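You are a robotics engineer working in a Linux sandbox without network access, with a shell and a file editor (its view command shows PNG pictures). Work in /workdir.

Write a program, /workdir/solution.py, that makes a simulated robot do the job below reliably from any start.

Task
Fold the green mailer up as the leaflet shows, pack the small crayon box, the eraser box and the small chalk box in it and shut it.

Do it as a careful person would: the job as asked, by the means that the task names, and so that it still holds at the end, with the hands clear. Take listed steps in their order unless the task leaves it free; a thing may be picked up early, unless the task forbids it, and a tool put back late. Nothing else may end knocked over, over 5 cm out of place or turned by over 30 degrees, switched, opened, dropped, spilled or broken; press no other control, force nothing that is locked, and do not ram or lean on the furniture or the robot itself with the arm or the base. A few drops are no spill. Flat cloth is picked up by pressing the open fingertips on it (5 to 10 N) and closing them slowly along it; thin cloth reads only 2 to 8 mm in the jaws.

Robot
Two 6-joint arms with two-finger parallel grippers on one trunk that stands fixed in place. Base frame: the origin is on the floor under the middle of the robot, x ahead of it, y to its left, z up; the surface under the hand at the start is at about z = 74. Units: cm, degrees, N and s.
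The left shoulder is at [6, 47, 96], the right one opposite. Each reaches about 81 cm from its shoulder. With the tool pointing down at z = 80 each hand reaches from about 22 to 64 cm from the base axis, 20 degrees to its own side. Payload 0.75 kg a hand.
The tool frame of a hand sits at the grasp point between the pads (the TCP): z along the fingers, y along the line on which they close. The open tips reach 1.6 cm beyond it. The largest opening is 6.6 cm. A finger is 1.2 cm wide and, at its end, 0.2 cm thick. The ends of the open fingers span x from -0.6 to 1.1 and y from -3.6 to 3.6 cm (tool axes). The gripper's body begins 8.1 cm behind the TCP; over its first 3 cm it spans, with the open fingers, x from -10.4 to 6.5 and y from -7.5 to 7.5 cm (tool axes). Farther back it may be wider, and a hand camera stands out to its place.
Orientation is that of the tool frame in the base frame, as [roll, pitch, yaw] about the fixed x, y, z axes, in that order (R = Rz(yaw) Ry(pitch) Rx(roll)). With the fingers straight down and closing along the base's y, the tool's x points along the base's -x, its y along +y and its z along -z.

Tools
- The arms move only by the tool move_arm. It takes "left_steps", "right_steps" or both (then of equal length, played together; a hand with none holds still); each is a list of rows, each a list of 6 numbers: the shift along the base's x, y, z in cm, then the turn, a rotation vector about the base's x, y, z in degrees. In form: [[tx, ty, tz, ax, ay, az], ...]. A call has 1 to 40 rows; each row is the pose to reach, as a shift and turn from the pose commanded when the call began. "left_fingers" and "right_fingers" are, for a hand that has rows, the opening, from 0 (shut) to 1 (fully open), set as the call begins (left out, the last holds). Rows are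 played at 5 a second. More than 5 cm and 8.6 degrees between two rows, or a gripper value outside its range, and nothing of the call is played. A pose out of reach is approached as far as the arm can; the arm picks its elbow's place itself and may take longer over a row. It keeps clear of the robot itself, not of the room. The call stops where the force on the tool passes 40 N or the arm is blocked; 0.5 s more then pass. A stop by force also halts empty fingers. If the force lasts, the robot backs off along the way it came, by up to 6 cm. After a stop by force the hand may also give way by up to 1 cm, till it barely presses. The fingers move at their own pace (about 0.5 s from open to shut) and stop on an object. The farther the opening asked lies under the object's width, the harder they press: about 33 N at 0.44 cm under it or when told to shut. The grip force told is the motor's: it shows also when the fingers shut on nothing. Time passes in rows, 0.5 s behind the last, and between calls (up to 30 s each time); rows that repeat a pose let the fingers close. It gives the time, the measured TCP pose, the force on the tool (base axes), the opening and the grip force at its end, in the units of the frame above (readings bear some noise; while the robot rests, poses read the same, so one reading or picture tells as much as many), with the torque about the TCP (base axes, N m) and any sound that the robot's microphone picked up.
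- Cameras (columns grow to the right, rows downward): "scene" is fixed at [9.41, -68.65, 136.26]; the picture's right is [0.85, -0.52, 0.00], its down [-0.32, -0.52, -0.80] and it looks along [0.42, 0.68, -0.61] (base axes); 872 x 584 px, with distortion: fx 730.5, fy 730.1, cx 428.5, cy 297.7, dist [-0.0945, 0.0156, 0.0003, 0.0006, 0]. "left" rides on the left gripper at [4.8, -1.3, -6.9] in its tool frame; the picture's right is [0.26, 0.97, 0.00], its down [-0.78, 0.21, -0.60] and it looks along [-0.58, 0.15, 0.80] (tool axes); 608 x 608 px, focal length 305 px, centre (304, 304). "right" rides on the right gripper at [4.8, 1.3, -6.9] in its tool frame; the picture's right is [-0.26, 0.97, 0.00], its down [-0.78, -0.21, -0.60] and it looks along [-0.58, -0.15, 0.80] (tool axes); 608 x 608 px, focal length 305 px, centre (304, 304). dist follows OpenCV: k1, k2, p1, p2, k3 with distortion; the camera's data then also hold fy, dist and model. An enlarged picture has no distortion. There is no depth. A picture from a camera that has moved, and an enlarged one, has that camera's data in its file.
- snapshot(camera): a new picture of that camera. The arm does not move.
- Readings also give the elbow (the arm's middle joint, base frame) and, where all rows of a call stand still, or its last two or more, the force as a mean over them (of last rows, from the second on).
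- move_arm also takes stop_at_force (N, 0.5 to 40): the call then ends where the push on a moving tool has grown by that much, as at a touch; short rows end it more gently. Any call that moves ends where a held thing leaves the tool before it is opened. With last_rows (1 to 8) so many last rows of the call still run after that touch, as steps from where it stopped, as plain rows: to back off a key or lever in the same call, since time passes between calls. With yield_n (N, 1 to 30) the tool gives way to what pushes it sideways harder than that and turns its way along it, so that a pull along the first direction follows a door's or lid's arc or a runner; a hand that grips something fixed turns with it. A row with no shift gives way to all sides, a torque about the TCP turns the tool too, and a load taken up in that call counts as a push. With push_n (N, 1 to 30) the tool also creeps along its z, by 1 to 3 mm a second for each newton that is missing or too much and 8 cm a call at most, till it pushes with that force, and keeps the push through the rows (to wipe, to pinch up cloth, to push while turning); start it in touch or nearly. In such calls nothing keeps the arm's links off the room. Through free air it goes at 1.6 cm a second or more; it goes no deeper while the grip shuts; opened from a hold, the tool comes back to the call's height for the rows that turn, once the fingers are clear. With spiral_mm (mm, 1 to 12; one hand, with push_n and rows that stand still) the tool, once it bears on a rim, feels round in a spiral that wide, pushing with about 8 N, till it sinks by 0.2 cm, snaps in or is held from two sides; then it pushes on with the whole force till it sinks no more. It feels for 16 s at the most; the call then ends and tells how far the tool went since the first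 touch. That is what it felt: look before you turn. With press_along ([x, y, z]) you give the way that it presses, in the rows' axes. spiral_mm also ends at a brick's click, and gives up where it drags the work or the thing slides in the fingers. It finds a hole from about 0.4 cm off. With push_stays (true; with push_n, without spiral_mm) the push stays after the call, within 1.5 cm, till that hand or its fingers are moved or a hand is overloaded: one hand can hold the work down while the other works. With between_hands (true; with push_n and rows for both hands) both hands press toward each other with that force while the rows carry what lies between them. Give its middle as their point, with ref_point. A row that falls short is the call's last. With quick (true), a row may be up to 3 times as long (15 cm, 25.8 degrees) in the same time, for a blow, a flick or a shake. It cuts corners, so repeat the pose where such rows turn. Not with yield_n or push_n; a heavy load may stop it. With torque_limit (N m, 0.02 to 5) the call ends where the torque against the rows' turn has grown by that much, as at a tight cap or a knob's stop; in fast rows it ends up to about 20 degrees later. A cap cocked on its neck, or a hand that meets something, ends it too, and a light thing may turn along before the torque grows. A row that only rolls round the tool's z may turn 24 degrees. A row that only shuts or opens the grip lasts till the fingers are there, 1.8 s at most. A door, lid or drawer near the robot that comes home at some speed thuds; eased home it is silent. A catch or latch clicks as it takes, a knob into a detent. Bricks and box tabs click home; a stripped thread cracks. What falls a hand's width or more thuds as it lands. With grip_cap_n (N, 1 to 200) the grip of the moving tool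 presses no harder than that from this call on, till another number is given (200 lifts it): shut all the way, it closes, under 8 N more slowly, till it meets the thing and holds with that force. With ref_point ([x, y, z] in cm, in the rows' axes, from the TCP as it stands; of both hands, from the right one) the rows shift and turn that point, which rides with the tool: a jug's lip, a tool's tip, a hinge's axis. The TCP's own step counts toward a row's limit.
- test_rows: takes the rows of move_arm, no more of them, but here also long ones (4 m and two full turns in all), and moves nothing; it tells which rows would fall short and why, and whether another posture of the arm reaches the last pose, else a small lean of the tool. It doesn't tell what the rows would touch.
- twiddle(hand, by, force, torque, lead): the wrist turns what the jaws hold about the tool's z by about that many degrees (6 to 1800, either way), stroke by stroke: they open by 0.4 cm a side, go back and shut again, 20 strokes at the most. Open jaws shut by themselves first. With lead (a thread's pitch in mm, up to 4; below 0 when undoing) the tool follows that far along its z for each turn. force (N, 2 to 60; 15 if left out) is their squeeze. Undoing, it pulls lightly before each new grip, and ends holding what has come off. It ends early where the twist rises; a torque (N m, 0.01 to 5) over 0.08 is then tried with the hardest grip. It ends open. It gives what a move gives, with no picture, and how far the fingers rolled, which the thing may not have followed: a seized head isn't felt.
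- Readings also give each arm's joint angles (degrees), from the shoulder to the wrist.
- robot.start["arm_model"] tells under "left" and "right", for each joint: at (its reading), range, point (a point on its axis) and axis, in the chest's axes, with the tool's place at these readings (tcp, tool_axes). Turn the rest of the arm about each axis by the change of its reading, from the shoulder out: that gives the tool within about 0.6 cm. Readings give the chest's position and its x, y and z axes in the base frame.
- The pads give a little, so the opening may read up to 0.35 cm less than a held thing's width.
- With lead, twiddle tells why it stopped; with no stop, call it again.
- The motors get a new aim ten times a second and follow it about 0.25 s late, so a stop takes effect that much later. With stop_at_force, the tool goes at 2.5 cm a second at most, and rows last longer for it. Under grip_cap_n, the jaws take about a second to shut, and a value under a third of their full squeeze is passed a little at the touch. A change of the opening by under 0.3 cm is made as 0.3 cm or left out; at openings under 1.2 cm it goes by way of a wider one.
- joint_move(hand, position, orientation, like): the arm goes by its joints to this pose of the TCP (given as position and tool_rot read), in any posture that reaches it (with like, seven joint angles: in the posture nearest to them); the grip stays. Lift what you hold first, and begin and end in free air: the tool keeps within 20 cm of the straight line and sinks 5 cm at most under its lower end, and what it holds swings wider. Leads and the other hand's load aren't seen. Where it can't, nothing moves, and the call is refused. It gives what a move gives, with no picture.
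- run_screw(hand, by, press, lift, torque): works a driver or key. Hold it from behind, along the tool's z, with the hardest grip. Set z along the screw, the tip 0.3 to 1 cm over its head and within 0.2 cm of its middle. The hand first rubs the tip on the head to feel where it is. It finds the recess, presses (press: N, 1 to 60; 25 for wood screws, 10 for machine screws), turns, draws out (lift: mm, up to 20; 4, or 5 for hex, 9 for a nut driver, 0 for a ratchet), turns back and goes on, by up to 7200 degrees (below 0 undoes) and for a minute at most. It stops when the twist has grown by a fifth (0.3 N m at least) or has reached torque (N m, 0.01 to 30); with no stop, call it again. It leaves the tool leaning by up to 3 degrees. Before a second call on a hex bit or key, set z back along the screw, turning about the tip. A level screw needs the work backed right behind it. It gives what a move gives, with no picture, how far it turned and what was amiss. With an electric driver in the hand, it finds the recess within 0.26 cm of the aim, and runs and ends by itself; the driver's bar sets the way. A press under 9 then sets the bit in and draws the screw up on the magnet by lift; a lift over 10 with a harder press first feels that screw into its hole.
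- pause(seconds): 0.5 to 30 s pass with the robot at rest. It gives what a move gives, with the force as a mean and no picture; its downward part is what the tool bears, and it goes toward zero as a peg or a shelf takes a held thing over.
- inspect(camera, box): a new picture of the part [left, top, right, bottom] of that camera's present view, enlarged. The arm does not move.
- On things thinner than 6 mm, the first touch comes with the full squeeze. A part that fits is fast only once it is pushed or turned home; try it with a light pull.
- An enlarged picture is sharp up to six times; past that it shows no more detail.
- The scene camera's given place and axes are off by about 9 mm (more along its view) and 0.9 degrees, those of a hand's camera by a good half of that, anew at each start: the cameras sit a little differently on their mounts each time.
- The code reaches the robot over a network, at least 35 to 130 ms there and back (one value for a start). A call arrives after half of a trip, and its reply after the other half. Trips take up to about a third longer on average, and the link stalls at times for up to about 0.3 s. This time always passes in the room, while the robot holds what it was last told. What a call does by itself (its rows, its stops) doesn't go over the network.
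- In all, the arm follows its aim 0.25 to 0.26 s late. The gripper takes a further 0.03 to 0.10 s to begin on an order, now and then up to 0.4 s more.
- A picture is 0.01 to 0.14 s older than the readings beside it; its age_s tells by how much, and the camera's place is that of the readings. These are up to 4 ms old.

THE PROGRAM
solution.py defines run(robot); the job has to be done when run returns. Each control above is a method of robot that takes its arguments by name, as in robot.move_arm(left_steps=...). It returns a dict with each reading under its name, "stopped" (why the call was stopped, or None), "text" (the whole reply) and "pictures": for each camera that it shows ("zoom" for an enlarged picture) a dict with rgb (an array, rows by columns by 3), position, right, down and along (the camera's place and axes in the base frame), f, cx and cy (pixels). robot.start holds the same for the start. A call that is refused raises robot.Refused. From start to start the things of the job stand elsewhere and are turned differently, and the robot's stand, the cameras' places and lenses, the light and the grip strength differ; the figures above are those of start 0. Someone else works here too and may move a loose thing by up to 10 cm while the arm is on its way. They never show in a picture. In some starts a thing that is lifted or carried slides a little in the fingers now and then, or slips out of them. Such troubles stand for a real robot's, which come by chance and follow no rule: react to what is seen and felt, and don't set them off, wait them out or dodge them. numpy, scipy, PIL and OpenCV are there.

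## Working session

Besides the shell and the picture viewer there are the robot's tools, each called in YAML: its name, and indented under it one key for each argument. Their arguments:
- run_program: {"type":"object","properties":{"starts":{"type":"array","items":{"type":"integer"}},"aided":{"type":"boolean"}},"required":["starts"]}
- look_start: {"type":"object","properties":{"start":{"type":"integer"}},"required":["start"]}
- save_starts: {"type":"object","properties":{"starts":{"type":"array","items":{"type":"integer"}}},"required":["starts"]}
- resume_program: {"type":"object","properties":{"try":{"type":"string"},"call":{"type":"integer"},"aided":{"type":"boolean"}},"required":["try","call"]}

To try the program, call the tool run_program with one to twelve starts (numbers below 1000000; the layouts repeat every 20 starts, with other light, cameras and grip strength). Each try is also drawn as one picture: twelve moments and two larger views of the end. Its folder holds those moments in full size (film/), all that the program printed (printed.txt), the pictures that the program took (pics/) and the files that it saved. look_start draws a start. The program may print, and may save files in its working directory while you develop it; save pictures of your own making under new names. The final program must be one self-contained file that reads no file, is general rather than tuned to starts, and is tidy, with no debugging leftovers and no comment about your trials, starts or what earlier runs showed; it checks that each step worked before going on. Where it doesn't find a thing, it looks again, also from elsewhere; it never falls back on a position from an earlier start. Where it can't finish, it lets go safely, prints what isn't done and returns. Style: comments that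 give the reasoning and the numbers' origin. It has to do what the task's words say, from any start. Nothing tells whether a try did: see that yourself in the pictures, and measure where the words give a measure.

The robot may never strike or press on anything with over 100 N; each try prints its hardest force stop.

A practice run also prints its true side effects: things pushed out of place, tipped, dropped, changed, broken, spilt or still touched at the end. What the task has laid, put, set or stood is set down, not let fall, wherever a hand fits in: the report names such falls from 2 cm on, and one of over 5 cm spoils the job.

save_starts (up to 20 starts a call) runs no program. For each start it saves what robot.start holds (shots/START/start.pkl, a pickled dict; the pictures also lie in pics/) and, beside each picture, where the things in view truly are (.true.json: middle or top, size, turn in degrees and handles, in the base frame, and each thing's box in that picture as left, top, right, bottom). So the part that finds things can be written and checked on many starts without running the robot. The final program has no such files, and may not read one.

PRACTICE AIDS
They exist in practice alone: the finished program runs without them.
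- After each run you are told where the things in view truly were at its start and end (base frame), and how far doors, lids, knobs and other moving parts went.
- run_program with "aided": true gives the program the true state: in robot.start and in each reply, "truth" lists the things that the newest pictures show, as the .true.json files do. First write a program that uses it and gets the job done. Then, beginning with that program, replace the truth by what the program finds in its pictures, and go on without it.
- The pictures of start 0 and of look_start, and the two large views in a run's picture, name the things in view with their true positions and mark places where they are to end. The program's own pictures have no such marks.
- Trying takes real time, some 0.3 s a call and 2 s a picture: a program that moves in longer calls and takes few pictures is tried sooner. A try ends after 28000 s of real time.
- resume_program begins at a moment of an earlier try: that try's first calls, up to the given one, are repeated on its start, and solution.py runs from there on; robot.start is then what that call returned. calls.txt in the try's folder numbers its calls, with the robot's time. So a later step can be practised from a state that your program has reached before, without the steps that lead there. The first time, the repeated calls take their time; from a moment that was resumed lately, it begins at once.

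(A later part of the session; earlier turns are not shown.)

```bash
cd /workdir; ls; wc -l src/*.py dev/*.py; ls runs | tail -5; cat solution.py
```

```text
dev
old
pics
runs
shots
solution.py
src
start0
tab.py
tab2.py
   142 src/a_geometry.py
   100 src/b_mailer.py
   281 src/c_vision.py
   143 src/d_hands.py
    99 src/e_rig.py
    78 src/f_survey.py
   166 src/g_work.py
   197 src/h_walls.py
   162 src/i_sides.py
    82 src/j_items.py
   158 src/k_pack.py
   121 src/l_close.py
    43 src/z_run.py
    14 dev/allmap.py
    19 dev/cal1.py
    33 dev/cal2.py
    11 dev/col.py
    41 dev/dv.py
    69 dev/ex.py
    36 dev/fing.py
    21 dev/fing2.py
    60 dev/fit.py
    31 dev/kin.py
    23 dev/lag.py
    20 dev/lay.py
    40 dev/lib0.py
    77 dev/model.py
    16 dev/mont.py
    22 dev/rect.py
    36 dev/rect2.py
    85 dev/shape.py
    13 dev/t_find.py
    19 dev/t_items.py
    14 dev/top.py
    27 dev/top2.py
    16 dev/vw.py
  2515 total
060_start10
061_start10
062_start10
063_start10
064_start10
import sys; sys.path.insert(0,'/workdir/dev')
from ex import *
def run(robot):
    work=begin(robot,'063',319,limit=1)
    work.angles.update(outerR=90,topR=88,innerR=92,earFR=90,earBR=90)
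    try: proceed(work,6)
    except SystemExit: pass
    zoom(work,80); finish(work)
```

```bash
cd /workdir; cat src/a_geometry.py src/b_mailer.py src/d_hands.py src/e_rig.py
```

```text
import re
from collections import namedtuple
from copy import copy

import cv2
import numpy as np
from scipy.ndimage import map_coordinates
from scipy.optimize import least_squares, minimize

# ----------------------------------------------------------------------------------------------
# Poses (cm, degrees) and the arms' kinematics
# ----------------------------------------------------------------------------------------------

TABLE = 74.0
SIDE = {"left": 1, "right": -1}
OTHER = {"left": "right", "right": "left"}
FULL_OPENING = 6.6


def vec(*x):
    return np.array(x, float)


def unit(v):
    v = np.asarray(v, float)
    return v / (np.linalg.norm(v) + 1e-12)


def rot(v):
    return cv2.Rodrigues(np.radians(np.asarray(v, float)))[0]


def rotvec(R):
    """Rotation vector in degrees (OpenCV's own rounds small turns to nothing)."""
    v = vec(R[2, 1] - R[1, 2], R[0, 2] - R[2, 0], R[1, 0] - R[0, 1]) / 2
    s, c = np.linalg.norm(v), (np.trace(R) - 1) / 2
    if c < -0.99:
        return np.degrees(cv2.Rodrigues(R)[0].ravel())
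    return np.degrees(v * (np.arctan2(s, c) / s if s > 1e-9 else 1.0))


def rx(a):
    return rot([a, 0, 0])


def ry(a):
    return rot([0, a, 0])


def rz(a):
    return rot([0, 0, a])


def wrap(a):
    return (a + 180) % 360 - 180


def sin(a):
    return np.sin(np.radians(a))


def cos(a):
    return np.cos(np.radians(a))


class Pose:
    """A place p and axes R; `a @ b` chains poses, `a(points)` carries points over."""

    def __init__(self, p=(0, 0, 0), R=None):
        self.p = np.array(p, float)
        self.R = np.eye(3) if R is None else R

    def __matmul__(self, other):
        return Pose(self.p + self.R @ other.p, self.R @ other.R)

    def __call__(self, points):
        return np.asarray(points, float) @ self.R.T + self.p

    def inv(self):
        return Pose(-self.R.T @ self.p, self.R.T)

    def shifted(self, *d):
        return Pose(self.p + np.ravel(d), self.R)

    def toward(self, other, t):
        return Pose(self.p + t * (other.p - self.p), rot(t * rotvec(other.R @ self.R.T)) @ self.R)

    def gap(self, other):
        return np.linalg.norm(other.p - self.p), np.linalg.norm(rotvec(other.R @ self.R.T))

    @property
    def yaw(self):
        return np.degrees(np.arctan2(self.R[1, 0], self.R[0, 0]))


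def nudge(x):
    return Pose(x[:3], rot(x[3:6]))


DOWN = np.diag([-1.0, 1.0, -1.0])

# Link lengths and joint ranges are those of robot.start["arm_model"]: the upper arm goes 30 cm up
# and 6 cm ahead, the forearm is 30 cm long, the TCP lies 20 cm beyond the wrist.
UPPER_ARM = vec(6, 0, 30)
FOREARM, HAND = 30.0, 20.0
TOOL_AXES = ry(90)


def shoulder(side):
    return vec(6, 47 * SIDE[side], 96)


def forward(side, q):
    """TCP pose for the six joint angles; the left arm's yaw and roll joints are mirrored."""
    m = -SIDE[side]
    R = rz(m * q[0]) @ ry(q[1])
    p = shoulder(side) + R @ UPPER_ARM
    R = R @ ry(q[2] - 90) @ rx(m * q[3])
    p = p + R[:, 0] * FOREARM
    R = R @ ry(q[4]) @ rx(m * q[5])
    return Pose(p + R[:, 0] * HAND, R @ TOOL_AXES)


def wrist_distance(side, pose):
    return np.linalg.norm(pose.p - HAND * pose.R[:, 2] - shoulder(side))


def inverse(side, pose):
    """Joint angles for a TCP pose, elbow up and wrist bent downward; stretched if out of reach."""
    m = -SIDE[side]
    w = pose.p - HAND * pose.R[:, 2] - shoulder(side)
    a, d = np.linalg.norm(UPPER_ARM), np.linalg.norm(w)
    crank = np.degrees(np.arctan2(UPPER_ARM[0], UPPER_ARM[2]))
    at_shoulder = np.degrees(np.arccos(np.clip((a * a + d * d - FOREARM ** 2) / (2 * a * d), -1, 1)))
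    at_elbow = np.degrees(np.arccos(np.clip((a * a + FOREARM ** 2 - d * d) / (2 * a * FOREARM), -1, 1)))
    q0 = np.degrees(np.arctan2(w[1], w[0]))
    q1 = 90 - np.degrees(np.arctan2(w[2], np.hypot(w[0], w[1]))) - at_shoulder - crank
    q2 = 180 - at_elbow + crank
    W = (rz(q0) @ ry(q1 + q2 - 90)).T @ pose.R @ TOOL_AXES.T
    q3, q4, q5 = np.degrees([np.arctan2(W[1, 0], -W[2, 0]), np.arccos(np.clip(W[0, 0], -1, 1)),
                             np.arctan2(W[0, 1], W[0, 2])])
    return vec(m * q0, q1, q2, m * q3, q4, m * q5)
from a_geometry import *

# ----------------------------------------------------------------------------------------------
# The mailer: rigid panels on creases
# ----------------------------------------------------------------------------------------------
# The die cut was measured on rectified pictures of the flat blank. Mailer axes: origin in the
# middle of the bottom, x to the right, y toward the lid, z up. L and R are the sides x < 0, x > 0.

CARD = 0.28


def die_cut():
    panels = {}

    def add(name, parent, pivot, axis, outline):
        a = np.array(outline, float)
        if np.sum(a[:, 0] * np.roll(a[:, 1], -1) - a[:, 1] * np.roll(a[:, 0], -1)) < 0:
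            a = a[::-1]
        panels[name] = dict(parent=parent, pivot=vec(*pivot, 0), axis=vec(*axis, 0), outline=a)

    def both(half):
        return half + [(-x, y) for x, y in half[::-1] if x]

    add("bottom", None, (0, 0), (1, 0), both([(9.3, -5.15), (9.3, 5.15)]))
    add("front", "bottom", (0, -5.15), (-1, 0),
        both([(0, -9.78), (0.6, -9.93), (1.0, -10.35), (1.12, -10.84), (9.0, -10.84), (9.0, -5.15)]))
    add("back", "bottom", (0, 5.15), (1, 0), both([(9.0, 5.15), (9.0, 10.96)]))
    add("lid", "back", (0, 10.96), (1, 0), both([(8.26, 10.96), (8.26, 20.93)]))
    add("tuck", "lid", (0, 20.93), (1, 0),
        both([(7.78, 20.93), (7.78, 23.9), (7.62, 24.7), (7.2, 25.38), (6.48, 25.9), (5.65, 26.07)]))
    ear = [(9.0, 5.47), (13.33, 5.47), (13.73, 5.9), (13.73, 9.08), (11.27, 10.52), (9.0, 10.66)]
    wing = [(8.26, 11.24), (9.0, 11.33), (9.82, 11.67), (10.56, 12.18), (11.51, 13.11), (12.56, 14.51),
            (13.14, 15.47), (13.14, 18.5), (8.26, 20.25)]
    for end, s in (("L", -1), ("R", 1)):
        for name, parent, outline in (
                ("earF", "front", [(x, -y) for x, y in ear]),
                ("earB", "back", ear),
                ("outer", "bottom", [(9.3, -5.15), (10, -5.27), (15.14, -5.27), (15.14, 5.27), (10, 5.27), (9.3, 5.15)]),
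                ("top", "outer" + end, [(15.14, -4.85), (15.81, -4.83), (15.81, 4.83), (15.14, 4.85)]),
                ("inner", "top" + end, [(15.81, -4.83), (21.35, -4.54), (21.35, 4.54), (15.81, 4.83)]),
                ("wing", "lid", wing)):
            add(name + end, parent, (s * outline[0][0], 0), (0, -s), [(s * x, y) for x, y in outline])
    return panels


PANELS = die_cut()
NAMES = list(PANELS)


def folded(angles):
    """For each panel, the pose that takes its flat coordinates to the mailer's at these crease angles."""
    poses = {}
    for name, panel in PANELS.items():
        R = rot(panel["axis"] * angles.get(name, 0.0))
        turn = Pose(panel["pivot"] - R @ panel["pivot"], R)
        poses[name] = poses[panel["parent"]] @ turn if panel["parent"] else turn
    return poses


def within(outline, xy):
    x, y = xy[:, :1], xy[:, 1:2]
    a, b = outline, np.roll(outline, -1, 0)
    crossing = (b[:, 0] - a[:, 0]) * (y - a[:, 1]) / (b[:, 1] - a[:, 1] + 1e-12) + a[:, 0]
    return (((a[:, 1] > y) != (b[:, 1] > y)) & (x < crossing)).sum(1) % 2 == 1


def ray_hits(poses, eye, rays):
    """How far along each ray (1 = its end) each panel is met; inf where it is missed."""
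    hits = np.full((len(rays), len(NAMES)), np.inf)
    for i, name in enumerate(NAMES):
        o, d = poses[name].inv()(eye), rays @ poses[name].R
        s = -o[2] / np.where(np.abs(d[:, 2]) < 1e-9, 1e-9, d[:, 2])
        met = (s > 0) & within(PANELS[name]["outline"], o[:2] + s[:, None] * d[:, :2])
        hits[met, i] = s[met]
    return hits


def edge_samples(step):
    """Rows of (panel number, x, y, direction) along all panel edges."""
    rows = []
    for i, name in enumerate(NAMES):
        a = PANELS[name]["outline"]
        for p, q in zip(a, np.roll(a, -1, 0)):
            n = int(round(np.linalg.norm(q - p) / step))
            rows += [[i, *(p + (q - p) * (k + 0.5) / n), *unit(q - p)] for k in range(n)]
    return np.array(rows)


def carried_by():
    """[i, j] is true where crease j moves panel i."""
    table = np.zeros((len(NAMES), len(NAMES)), bool)
    for i, name in enumerate(NAMES):
        while PANELS[name]["parent"]:
            table[i, NAMES.index(name)] = True
            name = PANELS[name]["parent"]
    return table


EDGES = edge_samples(0.4)
CARRIED = carried_by()
from c_vision import *

# ----------------------------------------------------------------------------------------------
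# The hands: where they truly are, and how to get them where they should be
# ----------------------------------------------------------------------------------------------
# All planning is done for the "tip" pose: the tool's axes, with the origin in the middle between
# the very ends of the fingers.

NOMINAL_TIP = Pose((0.35, 0, 1.7))

# The ends of the fingers' rail, the camera, and the bracket opposite to it.
GRIPPER_CORNERS = np.array([(x, y, -9.3) for x in (-2.8, 2) for y in (-7.5, 7.5)] + [(6.1, 0, -9.6), (-11.5, 0, -12)])

# Standard deviations of what differs anew at each start: joint zeros (degrees), the arm's foot and
# the camera's mount (cm, degrees).
ERROR_SPREAD = np.r_[[1.0, 1.0, 1.0, 2.5, 2.5, 3.0], [0.6] * 3, [0.4] * 3, [0.6] * 3, [0.6] * 3]


def give(side, q):
    """How far each joint sags under the arm's weight, and how far friction makes it trail its command
    (degrees; fitted to commands and readings). The shoulder's grow with the arm's overhang."""
    overhang = np.linalg.norm((forward(side, q)((0, 0, -11)) - shoulder(side))[:2]) / 50
    return vec(0, 1.4 * overhang, 0.41, 0, 0, 0), vec(0.34, 0.06 + 0.7 * overhang, 0.46, 0.13, 0.1, 0.32)


class Hand:
    """Commands lead the joints by what they sag and trail. The commanded pose, which the robot doesn't
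    tell, and a factor on the friction are learnt from the readings."""

    def __init__(self, side, reply):
        self.side = side
        self.errors = np.zeros(len(ERROR_SPREAD))
        self.take(reply)
        self.mount = self.reading.inv() @ View(reply["pictures"][side]).pose
        self.tip_in_camera = self.mount.inv() @ NOMINAL_TIP
        self.friction = 1.0
        self.doubt = np.diag([0] * 6 + [0.2]) ** 2
        self.halted()

    def take(self, reply):
        roll, pitch, yaw = reply[self.side + "_tool_rot"]
        self.reading = Pose(reply[self.side + "_position"], rz(yaw) @ ry(pitch) @ rx(roll))
        self.joints = inverse(self.side, self.reading)
        self.opening = reply[self.side + "_grip_width"]
        self.force = vec(*reply.get(self.side + "_mean force", reply[self.side + "_force"]))

    def foot(self, errors):
        at = Pose(shoulder(self.side))
        return at @ nudge(errors[6:12]) @ at.inv()

    def camera_at(self, joints, errors=None):
        e = self.errors if errors is None else errors
        return self.foot(e) @ forward(self.side, joints + e[:6]) @ self.mount @ nudge(e[12:])

    @property
    def tip(self):
        return self.camera_at(self.joints) @ self.tip_in_camera

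    def tool_for(self, tip):
        return self.foot(self.errors).inv() @ tip @ (self.mount @ nudge(self.errors[12:]) @ self.tip_in_camera).inv()

    def joints_for(self, tip):
        return inverse(self.side, self.tool_for(tip)) - self.errors[:6]

    def swing(self, start, goal):
        """Waypoints on the way that the joints take by themselves: it turns the wrist the way that it can."""
        a, b = self.joints_for(start), self.joints_for(goal)
        n = 1 + int(np.abs(b - a).max() / 30)
        return [Pose(start.toward(goal, k / n).p, (self.camera_at(a + (b - a) * k / n) @ self.tip_in_camera).R)
                for k in range(1, n + 1)]

    def reaches(self, tip):
        """Short of the stretched elbow (60.6 cm), of the straight wrist, of the rolls' stops and of
        the robot's platform, which ends at x = 17 and z = 83."""
        q, (x, _, z) = self.joints_for(tip), tip(GRIPPER_CORNERS).T
        return (wrist_distance(self.side, self.tool_for(tip)) < 59 and q[1] < 66 and 14 < q[4] < 122
                and max(abs(q[3]), abs(q[5])) < 170 and np.all((x > 18.7) | (z > 84.7)))

    def depth(self, force):
        """How far below a thing the aim has to lie to press on it with that force. The soft shoulder
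        gives 36 N a cm with the hand 32 cm out, and a quarter of that twice as far out."""
        return force * np.sum((self.aim.p - shoulder(self.side))[:2] ** 2) / 36000

    def rows(self, tips):
        """The rows of a call that takes the tip through `tips`, which count as commanded from now on."""
        before, first, rows = self.joints_for(self.aim), self.command, []
        for tip in tips:
            q = self.joints_for(tip)
            sag, play = give(self.side, q)
            self.lead = np.clip(self.lead + (q - before) / 0.08, -1, 1)
            self.command = forward(self.side, q - sag + self.lead * play * self.friction)
            rows.append([*map(float, self.command.p - first.p), *map(float, rotvec(self.command.R @ first.R.T))])
            before = q
        way = vec(1, 0.3) @ self.aim.gap(tips[-1])
        self.doubt += np.diag(vec(1, 1, 1.5, 2, 2, 2, 0.2) * (0.025 + 0.002 * way)) ** 2
        self.aim = tips[-1]
        return rows

    def learn(self):
        """At rest in free air: a Kalman step on how far the reading is from the expected one."""
        def apart(a, b):
            return np.r_[a.p - b.p, rotvec(b.R.T @ a.R)]

        q = self.joints_for(self.aim)
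        sag, play = give(self.side, q)
        expected = forward(self.side, q)
        H = np.c_[np.eye(6), apart(forward(self.side, q - np.trunc(self.lead) * play), expected)]
        gain = self.doubt @ H.T @ np.linalg.inv(H @ self.doubt @ H.T + np.diag([0.07] * 3 + [0.25] * 3) ** 2)
        x = gain @ apart(self.reading, expected)
        self.doubt -= gain @ H @ self.doubt
        self.command = Pose(self.command.p + x[:3], self.command.R @ rot(x[3:6]))
        self.friction = np.clip(self.friction + x[6], 0.5, 1.6)
        self.aim = self.tip

    def halted(self):
        """After a stop the command is anchored anew, so that it holds the hand where it has got to."""
        self.command = forward(self.side, self.joints - give(self.side, self.joints)[0])
        self.aim, self.lead = self.tip, np.zeros(6)
        self.doubt += np.diag([0.5] * 3 + [0.7] * 3 + [0]) ** 2


def calibrate(hands, sightings, blank):
    """Least squares for both arms' errors and the blank's pose. A sighting is (side, joint readings,
    the camera's pose over the blank as the picture gives it, weights of that pose)."""
    n = len(ERROR_SPREAD)
    sides = list(hands)

    def split(x):
        return {s: x[3 + i * n:3 + (i + 1) * n] for i, s in enumerate(sides)}

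    def misfit(x):
        errors, over = split(x), on_table(*x[:3]).inv()
        out = [e / ERROR_SPREAD for e in errors.values()]
        for side, joints, seen, weights in sightings:
            camera = over @ hands[side].camera_at(joints, errors[side])
            out.append(weights @ np.r_[camera.p - seen.p, rotvec(camera.R @ seen.R.T)])
        return np.concatenate(out)

    start = np.r_[blank.p[:2], blank.yaw, np.concatenate([hands[s].errors for s in sides])]
    result = least_squares(misfit, start, loss="soft_l1", f_scale=2.0, max_nfev=25)
    for side, errors in split(result.x).items():
        hands[side].errors = errors
    return on_table(*result.x[:3])
from d_hands import *

# ----------------------------------------------------------------------------------------------
# Moving and looking
# ----------------------------------------------------------------------------------------------


class Trouble(Exception):
    """A step did not work."""


def check(condition, complaint):
    if not condition:
        raise Trouble(complaint)


def attitude(along, camera_side):
    """Tool axes with the fingers pointing `along` and the hand's camera toward `camera_side`."""
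    z = unit(along)
    x = unit(np.asarray(camera_side, float) - z * (z @ np.asarray(camera_side, float)))
    return np.c_[x, np.cross(z, x), z]


def backed(pose, distance):
    return pose @ Pose((0, 0, -distance))


def strides(length, step, first, last):
    """Shares of a leg done after each row. A path ends slowly, or the joints would coast on."""
    for n in range(1, 1000):
        k = np.arange(n)
        d = np.min([np.full(n, step), 1.2 + 1.2 * k if first else k + step, 0.35 + 0.7 * k[::-1] if last else k + step], 0)
        if d.sum() >= length:
            return np.cumsum(d) / d.sum()


class Rig:
    def __init__(self, robot):
        self.robot = robot
        self.hands = {side: Hand(side, robot.start) for side in SIDE}
        self.scene = View(robot.start["pictures"]["scene"]).pose
        self.holding = {}
        self.heard = ""

    def call(self, name, **arguments):
        try:
            reply = getattr(self.robot, name)(**arguments)
        except self.robot.Refused as refusal:
            raise Trouble(f"{name} was refused: {refusal}") from None
        if "left_position" in reply:
            for hand in self.hands.values():
                hand.take(reply)
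        self.heard += "".join(line for line in reply.get("text", "").splitlines() if line.startswith("heard"))
        return reply

    def move(self, paths, fingers=None, step=4.0, free=False, rest=0, **options):
        """Takes the hands' tips through their waypoints ({side: [poses]}) at `step` cm a row, then
        lets `rest` rows pass. `free` says that they end touching nothing."""
        paths = {s: p if isinstance(p, list) else [p] for s, p in paths.items()}
        legs = max(map(len, paths.values()))
        paths = {s: [self.hands[s].aim] * (1 + legs - len(p)) + p for s, p in paths.items()}
        tips = {s: [] for s in paths}
        for k in range(legs):
            # A row may go 5 cm or turn 8.6 degrees.
            length = np.max([p[k].gap(p[k + 1]) * vec(1, 5 / 8.6) for p in paths.values()])
            for s, p in paths.items():
                tips[s] += [p[k].toward(p[k + 1], t) for t in strides(length, step, k == 0, k == legs - 1)]
        tips = {s: t + t[-1:] * rest for s, t in tips.items()}
        grips = {s + "_fingers": float(np.clip(w / FULL_OPENING, 0, 1)) for s, w in (fingers or {}).items()}
        while any(tips.values()):
            tips = self.play(tips, {**grips, **options})
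        for s in paths if free else ():
            self.hands[s].learn()

    def play(self, tips, options):
        """One call of at most 40 rows; returns the tip poses that are still to do."""
        reply = self.call("move_arm", **{s + "_steps": self.hands[s].rows(t[:40]) for s, t in tips.items()}, **options)
        stopped = reply["stopped"]
        if not stopped:
            shortfalls = np.array(re.findall(r"short by ([\d.]+) cm and ([\d.]+) degrees", reply["text"]), float)
            if len(shortfalls) and np.any(shortfalls > (1, 6)):
                for s in tips:
                    self.hands[s].halted()
                raise Trouble("a pose is out of reach")
            return {s: t[40:] for s, t in tips.items()}
        aims = {s: hand.aim for s, hand in self.hands.items()}
        for hand in self.hands.values():
            hand.halted()
        lost = re.search(r"row (\d+) \((\w+) hand\): the held thing left", stopped)
        check(lost and lost[2] not in self.holding, stopped)
        # Card that slides off a pushing finger counts as a lost load too: both hands then take up their ways again.
        done, count = int(lost[1]) - 1, len(next(iter(tips.values())))
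        rest = {s: tips[s][done:] if s in tips else [aims[s]] * (count - done) for s in SIDE}
        return {s: [self.hands[s].aim.toward(t[0], k) for k in (0.33, 0.67)] + t for s, t in rest.items()}

    def view(self, camera):
        view = View(self.call("snapshot", camera=camera)["pictures"][camera])
        view.pose = self.scene if camera == "scene" else self.hands[camera].camera_at(self.hands[camera].joints)
        return view
```

```bash
cd /workdir; cat src/c_vision.py src/f_survey.py
```

```text
from b_mailer import *

# ----------------------------------------------------------------------------------------------
# Pictures
# ----------------------------------------------------------------------------------------------

SHRINK = 4


class View:
    """A picture with its camera's pose (x right, y down, z ahead)."""

    def __init__(self, picture):
        u, _, v = np.linalg.svd(np.array([picture["right"], picture["down"], picture["along"]], float).T)
        self.pose = Pose(picture["position"], u @ v)
        self.f = vec(picture["f"], picture.get("fy", picture["f"]))
        self.centre = vec(picture["cx"], picture["cy"]) - 0.5
        self.dist = picture.get("dist")
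        self.rgb = np.asarray(picture["rgb"])
        # The tint is the log ratio of red and of blue to green; the 12 grey levels keep the grain of
        # dark parts out of it. `green` is about 0.4 on the card and about 0 on the table in any light.
        soft = cv2.GaussianBlur(self.rgb.astype(np.float32), (0, 0), 0.7)
        self.tint = np.log((soft[..., ::2] + 12) / (soft[..., 1:2] + 12))
        self.green = -self.tint.max(2)
        self.bright = soft.max(2)
        self.not_green = self.rgb[..., ::2].mean(2, dtype=np.float32)
        # +1 on card, -1 where there is surely none, 0 on dark things: the robot may hide card there.
        self.vote = np.where(self.green > 0.2, 1, np.where((self.green < 0.1) & (self.bright > 90), -1, 0)).astype(np.float32)
        self.coarse = cv2.resize(self.vote, None, fx=1 / SHRINK, fy=1 / SHRINK, interpolation=cv2.INTER_AREA)

    def depth(self, points):
        return (points - self.pose.p) @ self.pose.R[:, 2]

    def project(self, points):
        d = (points - self.pose.p) @ self.pose.R
        xy = d[..., :2] / np.maximum(d[..., 2:], 1e-3)
        if self.dist is not None:
            r2 = np.minimum(np.sum(xy * xy, -1, keepdims=True), 1.5)
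            xy = xy * (1 + self.dist[0] * r2 + self.dist[1] * r2 * r2)
        return xy * self.f + self.centre

    def shows(self, points, rim=4):
        uv = self.project(points)
        size = vec(*self.rgb.shape[1::-1])
        return (self.depth(points) > 2) & np.all((uv > rim) & (uv < size - 1 - rim), -1)


def sample(image, uv, outside=0.0):
    return map_coordinates(image, [uv[..., 1], uv[..., 0]], order=1, cval=outside)


def sharpest_rise(image, uv, normal, offset):
    """Sub-pixel place of the rise in `image` within 2.5 px of the offset along the normal."""
    e = np.arange(-2.5, 2.6, 0.5)
    profile = sample(image, uv[:, None] + (offset[:, None] + e)[..., None] * normal[:, None])
    rise = np.maximum(np.diff(profile, axis=1), 0) ** 2 + 1e-6
    return offset + rise @ (e[1:] - 0.25) / rise.sum(1)


def contour(view, poses):
    """Points on the panels' edges as the view sees them: panel, place, pixel, outward normal in the
    picture, and how far along the ray just outside of the edge another panel lies (1 = at the edge)."""
    panel = EDGES[:, 0].astype(int)
    R = np.array([poses[n].R for n in NAMES])[panel]
    P = np.einsum("nij,nj->ni", R[:, :, :2], EDGES[:, 1:3]) + np.array([poses[n].p for n in NAMES])[panel]
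    along = np.einsum("nij,nj->ni", R[:, :, :2], EDGES[:, 3:5])
    out = np.cross(along, P - view.pose.p)
    out *= (np.sign(np.sum(out * np.cross(along, R[:, :, 2]), 1)) / np.linalg.norm(out, axis=1))[:, None]
    P = P + R[:, :, 2] * (CARD / 2 * np.sign(np.sum(out * R[:, :, 2], 1)))[:, None]
    seen = view.shows(P)
    panel, P, along, out = panel[seen], P[seen], along[seen], out[seen]
    uv = view.project(P)
    normal = (view.project(P + 0.01 * along) - uv)[:, ::-1] * [1, -1]
    outward = np.sign(np.sum(normal * (view.project(P + 0.01 * out) - uv), 1))
    normal *= (outward / (np.linalg.norm(normal, axis=1) + 1e-12))[:, None]
    hits = ray_hits(poses, view.pose.p, P + 0.3 * out - view.pose.p)
    hits[np.arange(len(P)), panel] = np.inf
    return panel, P, uv, normal, hits.min(1, initial=np.inf)


def overlap(views, pose, angles):
    """The sum of the views' votes inside the mailer's silhouette: a coarse but far-reaching measure of fit."""
    panels = [(pose @ p)(np.pad(PANELS[n]["outline"], ((0, 0), (0, 1)))) for n, p in folded(angles).items()]
    total = 0.0
    for view in views:
        mask = np.zeros(view.coarse.shape, np.uint8)
        for P in panels:
            d = view.depth(P) - 1
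            if d.min() < 0:
                P = [c for p, q, a, b in zip(P, np.roll(P, -1, 0), d, np.roll(d, -1))
                     for c in [p] * int(a > 0) + [p + (q - p) * a / (a - b + 1e-9)] * int(a * b < 0)]
            if len(P) > 2:
                uv = (view.project(np.array(P)) + 0.5) / SHRINK - 0.5
                cv2.fillPoly(mask, [np.round(uv * 16).astype(np.int32)], 1, shift=4)
        total += view.coarse[mask > 0].sum()
    return total


def seek_outline(view, uv, normal, reach):
    """Offsets along the normals to where green gives way to something lit that is not green.
    Dark things don't count: they may be a finger in front of the card."""
    step = 0.5 if reach < 8 else 1.0
    s = np.arange(-reach - 4, reach + 4.01, step)
    k = int(3 / step)
    line = uv[:, None] + s[None, :, None] * normal[:, None]
    green, bright = sample(view.green, line), sample(view.bright, line)
    card = np.cumsum(np.clip((green - 0.1) / 0.15, 0, 1), 1)
    behind = np.cumsum(np.clip((0.25 - green) / 0.15, 0, 1) * np.clip((bright - 45) / 25, 0, 1), 1)
    j = np.arange(k, len(s) - k - 1)
    score = np.minimum(card[:, j] - card[:, j - k], behind[:, j + k] - behind[:, j]) / k
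    best = np.argmax(score - 0.3 * np.abs(s[j]) / reach, 1)
    found = score[np.arange(len(uv)), best] > 0.6
    return sharpest_rise(view.not_green, uv, normal, s[j][best] + step / 2), found


class Fit:
    """Draws the model onto the green outline in some views, by Gauss-Newton steps with a narrowing search.
    Unknown are the mailer's pose, a correction of each camera and the named creases; the `doubt`s
    are their standard deviations beforehand (cm, degrees)."""

    def __init__(self, views, pose, angles, doubt, camera_doubt, crease_doubt=None, reaches=(24, 16, 10, 6, 4, 3)):
        self.views, self.pose, self.angles = views, pose, dict(angles)
        self.creases = list(crease_doubt or {})
        spread = np.r_[doubt, np.tile(np.repeat(camera_doubt, 3), len(views)), [crease_doubt[n] for n in self.creases]]
        prior = np.diag(1 / spread ** 2)
        x = np.zeros(len(spread))
        for reach in reaches:
            J, r, self.panel, self.against = self.measure(reach)
            scale = max(0.7, reach / 5)
            dx = np.zeros(len(x))
            for widen in (3, 2, 1, 1, 1):
                # Neighbouring edge points share their errors, so each counts as twice as noisy.
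                w = 1 / (1 + ((r - J @ dx) / (scale * widen)) ** 2) / (2 * scale) ** 2
                information = (J * w[:, None]).T @ J + prior
                dx = np.linalg.solve(information, J.T @ (w * r) - prior @ x)
            x += dx
            self.apply(dx)
        self.covariance = np.linalg.inv(information)
        self.panel = self.panel[np.abs(r - J @ dx) < 1.5]
        self.support = len(self.panel)
        self.agreement = self.support / (self.support + len(self.against) + 1)
        sd = np.sqrt(np.diag(self.covariance))
        self.pose_sd = sd[:6]
        self.crease_sd = dict(zip(self.creases, sd[len(sd) - len(self.creases):]))

    def measure(self, reach):
        """Derivatives, offsets and panels of the edge points found, and the panels of those that the picture denies."""
        poses = {n: self.pose @ p for n, p in folded(self.angles).items()}
        first_crease = 6 + 6 * len(self.views)
        rows, offsets, panels, against = [], [], [], []
        for k, view in enumerate(self.views):
            panel, P, uv, normal, behind = contour(view, poses)
            offset, found = seek_outline(view, uv, normal, reach)
            use = found & np.isinf(behind)
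            wrong = (sample(view.vote, uv - 4 * normal) < 0) | (sample(view.vote, uv + 4 * normal) > 0)
            against.append(panel[wrong & ~found & np.isinf(behind)])
            panel, P, uv, normal = panel[use], P[use], uv[use], normal[use]
            G = np.stack([np.sum((view.project(P + 0.01 * e) - uv) * normal, 1) / 0.01 for e in np.eye(3)], 1)
            J = np.zeros((len(P), first_crease + len(self.creases)))
            J[:, :6] = np.c_[G, np.radians(np.cross(P - self.pose.p, G))]
            J[:, 6 + 6 * k:12 + 6 * k] = -np.c_[G, np.radians(np.cross(P - view.pose.p, G))]
            for i, name in enumerate(self.creases):
                swing = np.cross(poses[name].R @ PANELS[name]["axis"], P - poses[name](PANELS[name]["pivot"]))
                J[:, first_crease + i] = CARRIED[panel, NAMES.index(name)] * np.radians(np.sum(swing * G, 1))
            rows.append(J)
            offsets.append(offset[use])
            panels.append(panel)
        return np.vstack(rows), np.concatenate(offsets), np.concatenate(panels), np.concatenate(against)

    def apply(self, dx):
        def moved(pose, d):
            return Pose(pose.p + d[:3], rot(d[3:6]) @ pose.R)

        self.pose = moved(self.pose, dx)
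        for k, view in enumerate(self.views):
            view.pose = moved(view.pose, dx[6 + 6 * k:])
        for name, d in zip(self.creases, dx[6 + 6 * len(self.views):]):
            self.angles[name] = self.angles.get(name, 0.0) + d


def on_table(x, y, yaw):
    return Pose((x, y, TABLE + CARD / 2), rz(yaw))


def climb(views, pose, angles, creases):
    """Pattern search for the best overlap, over the pose on the table and the named creases. Each cm
    and degree of change has its price, so that what the views don't show stays as it was believed."""
    price = np.r_[8, 8, 2, np.full(len(creases), 0.5)]

    def state(x):
        return on_table(*pose.p[:2] + x[:2], pose.yaw + x[2]), {**angles, **{n: angles[n] + d for n, d in zip(creases, x[3:])}}

    def score(x):
        return overlap(views, *state(x)) - price @ np.abs(x)

    x = np.zeros(len(price))
    best = score(x)
    for size in (4, 4, 2, 2, 1, 1, 0.5):
        for i in range(len(x))[::-1]:
            if i >= 3 and size == 4:
                values = np.arange(0, 111, 10) - angles[creases[i - 3]]
            else:
                values = x[i] + vec(-2, -1, 1, 2) * size * (1 if i < 2 else 4)
            for value in values:
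                trial = np.r_[x[:i], value, x[i + 1:]]
                if (s := score(trial)) > best:
                    x, best = trial, s
    return state(x)


def match(views, votes, height, outlines, yaws):
    """Lays the views' votes (+1 for, -1 against) on a 0.5 cm map at that height and tries the outlines
    on it everywhere. Returns the best pose, and the share of the outlines that had a vote for it."""
    cell, x0, y0 = 0.5, -15.0, -85.0
    half = int(np.linalg.norm(np.vstack(outlines), axis=1).max() / cell) + 4
    Y, X = np.meshgrid(np.arange(y0, 75, cell), np.arange(x0, 100, cell))
    P = np.stack([X, Y, np.full_like(X, height)], -1)
    # At a grazing angle, upright things would smear far over the map.
    steep = [np.linalg.norm(P - v.pose.p, axis=2) < 2.5 * (v.pose.p[2] - height) for v in views]
    laid = np.array([ok * v.shows(P) * sample(vote, v.project(P)) for v, vote, ok in zip(views, votes, steep)], np.float32)
    total, best = np.clip(laid.sum(0), -1, 1), (-np.inf,)
    for yaw in yaws:
        shape = np.zeros((2 * half + 1, 2 * half + 1), np.uint8)
        for outline in outlines:
            corners = (outline @ rz(yaw)[:2, :2].T / cell + half)[:, ::-1]
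            cv2.fillPoly(shape, [np.round(corners * 16).astype(np.int32)], 1, shift=4)
        rim = cv2.dilate(shape, np.ones((9, 9), np.uint8)) - shape
        _, score, _, (j, i) = cv2.minMaxLoc(cv2.matchTemplate(total, shape - np.float32(0.5) * rim, cv2.TM_CCORR))
        if score > best[0]:
            share = np.mean(laid[:, i:i + len(shape), j:j + len(shape)].max(0)[shape > 0] > 0)
            best = (score, on_table(x0 + (i + half) * cell, y0 + (j + half) * cell, yaw), share)
    return best[1:]


def find_blank(views):
    votes = [np.where(v.green > 0.22, 1.0, -1.0 * (v.bright > 70)) for v in views]
    return match(views, votes, TABLE + CARD, [p["outline"] for p in PANELS.values()], range(-180, 180, 4))


def find_fingertips(views, tip, opening):
    """Corrects `tip`, the fingertips' pose in a hand camera's frame, on the open fingers' outline.
    The fingers are what stays dark in all views while the room behind them changes."""
    view = views[0]
    image = np.max([v.bright for v in views], 0)
    table = np.median(image[:200])
    t = np.linspace(0.15, 0.9, 14)[:, None]
    points, along, middle = [], [], []
    for s in (-1, 1):
        # Outline edges of a finger, triangulated from pictures at several openings: the 1 cm wide
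        # end, and the first 2 cm of the inner far edge and of the outer near edge.
        for a, b in (((0.5, 0, 0), (-0.5, 0, 0)), ((-0.5, 0, 0), (-1.28, 0.21, -2)), ((0.46, 0.09, 0), (0.83, 0.94, -2))):
            a, b = ((vec(*c) + [0, opening / 2, 0]) * [1, s, 1] for c in (a, b))
            points.append(a + t * (b - a))
            along.append(np.tile(unit(b - a), (len(t), 1)))
            middle.append(np.tile(vec(0, s * (opening / 2 + 0.3), -1.2), (len(t), 1)))
    points, along, middle = np.vstack(points), np.vstack(along), np.vstack(middle)

    def pixels(pose, P):
        d = pose(P)
        return d[:, :2] / d[:, 2:] * view.f + view.centre

    x = np.zeros(6)
    for reach in (18, 12, 8, 5, 3):
        pose = tip @ nudge(x)
        uv = pixels(pose, points)
        normal = (pixels(pose, points + 0.01 * along) - uv)[:, ::-1] * [1, -1]
        normal *= (np.sign(np.sum(normal * (uv - pixels(pose, middle)), 1)) / np.linalg.norm(normal, axis=1))[:, None]
        s = np.arange(-reach - 3, reach + 3.1)
        lit = np.clip((sample(image, uv[:, None] + s[None, :, None] * normal[:, None]) / table - 0.4) / 0.3, 0, 1)
        rise = lit[:, 4:] - lit[:, :-4]
        best = np.argmax(rise - 0.3 * np.abs(s[2:-2]) / reach, 1)
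        found = rise[np.arange(len(uv)), best] > 0.5
        edge = uv + sharpest_rise(image, uv, normal, s[2:-2][best])[:, None] * normal

        def misfit(x):
            off = np.sum((pixels(tip @ nudge(x), points) - edge) * normal, 1)[found]
            return np.r_[off / max(1.0, reach / 5), x[:3] / 1.0, x[3:] / 0.4]

        result = least_squares(misfit, x, loss="soft_l1")
        x = result.x
    return tip @ nudge(x), np.sum(np.abs(result.fun[:-6]) < 1.5) / len(points)
from e_rig import *

# ----------------------------------------------------------------------------------------------
# Finding the blank, and learning the arms' errors on it
# ----------------------------------------------------------------------------------------------

FLAT_DOUBT = (2, 2, 0.01, 0.01, 0.01, 3)


def park(side):
    """High up and out of the other arm's way."""
    return Pose((27, 33 * SIDE[side], 102), DOWN)


def survey_poses(hand, centre):
    """Views of the blank that work all three wrist joints: (turn about the vertical, lean toward the
    hand's own side, lean toward the robot, height)."""
    s = SIDE[hand.side]
    for turn, lean, back, height in ((0, 10, 0, 22), (-45, 15, -15, 15), (-90, 30, 0, 14), (-20, 50, -10, 12),
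                                     (0, 30, 25, 14), (45, 25, 10, 12), (90, 25, 0, 14), (30, 15, -15, 17)):
        for more in range(0, 40, 3):
            R = rx(-s * min(lean + more, 55)) @ ry(-back) @ rz(s * turn) @ DOWN
            sight = R @ (-0.35, 0, 0.93)
            p = centre + sight / sight[2] * height + (0, 0.4 * s * more, 0)
            pose = Pose((np.clip(p[0], 27, 44), *p[1:]), R)
            if hand.reaches(pose):
                yield pose
                break


def sight_blank(view, blank, doubt):
    """The camera's pose over the blank, and its weights; None if too little of the outline fits."""
    fit = Fit([view], blank, {}, [1e-3] * 6, doubt, reaches=(48, 32, 24, 16, 10, 6, 4, 3) if doubt[1] > 1 else (16, 10, 6, 4, 3))
    if fit.support < 60 or fit.agreement < 0.6:
        return None
    turn = np.kron(np.eye(2), blank.R.T)
    # What the arm's model leaves unexplained is about 0.05 cm and 0.1 degrees.
    covariance = turn @ fit.covariance[6:12, 6:12] @ turn.T + np.diag([0.05] * 3 + [0.1] * 3) ** 2
    return blank.inv() @ view.pose, np.linalg.inv(np.linalg.cholesky(covariance))


def survey(rig):
    """Returns the blank's pose; the hands and the scene camera then know their errors."""
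    rig.move({s: [rig.hands[s].aim.shifted(0, 0, max(0, 100 - rig.hands[s].aim.p[2])), park(s)] for s in SIDE},
             fingers=dict.fromkeys(SIDE, FULL_OPENING), free=True)
    scene = rig.view("scene")
    blank, share = find_blank([scene])
    if share < 0.6:
        views = [scene]
        for side in SIDE:
            rig.move({side: Pose((40, 18 * SIDE[side], 106), ry(-15) @ DOWN)}, free=True)
            views.append(rig.view(side))
            rig.move({side: park(side)}, free=True)
        blank, share = find_blank(views)
    check(share > 0.5, "the flat mailer was not found")
    sightings = []
    for side in ("right", "left"):
        hand, views = rig.hands[side], []
        for pose in list(survey_poses(hand, blank((0, 4, 0)))):
            rig.move({side: pose}, free=True)
            views.append(rig.view(side))
            known = sum(s[0] == side for s in sightings)
            seen = sight_blank(views[-1], blank, (2, 4) if known < 3 else (0.7, 1))
            if seen:
                sightings.append((side, hand.joints, *seen))
                blank = calibrate(rig.hands, sightings, blank)
            hand.aim = hand.tip
        hand.tip_in_camera, share = find_fingertips(views, (hand.mount @ nudge(hand.errors[12:])).inv() @ NOMINAL_TIP, hand.opening)
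        hand.aim = hand.tip
        log(side, "views", len(views), sum(s[0] == side for s in sightings), "fingers", share, (hand.mount @ nudge(hand.errors[12:]) @ hand.tip_in_camera).p, "errors", hand.errors)
        rig.move({side: park(side)}, free=True)
        check(sum(s[0] == side for s in sightings) >= 4 and share > 0.4, f"the {side} hand's camera could not be gauged")
    check(sight_blank(scene, blank, (1.0, 1.01)), "the scene camera could not be gauged")
    rig.scene = scene.pose
    again = Fit([rig.view("scene")], blank, {}, FLAT_DOUBT, (0.01, 0.01))
    log("blank", blank.p, blank.yaw, "again", again.agreement, again.pose.gap(blank))
    check(again.agreement > 0.7 and np.all(np.less(again.pose.gap(blank), (0.3, 1))), "the mailer was moved meanwhile")
    return blank
```

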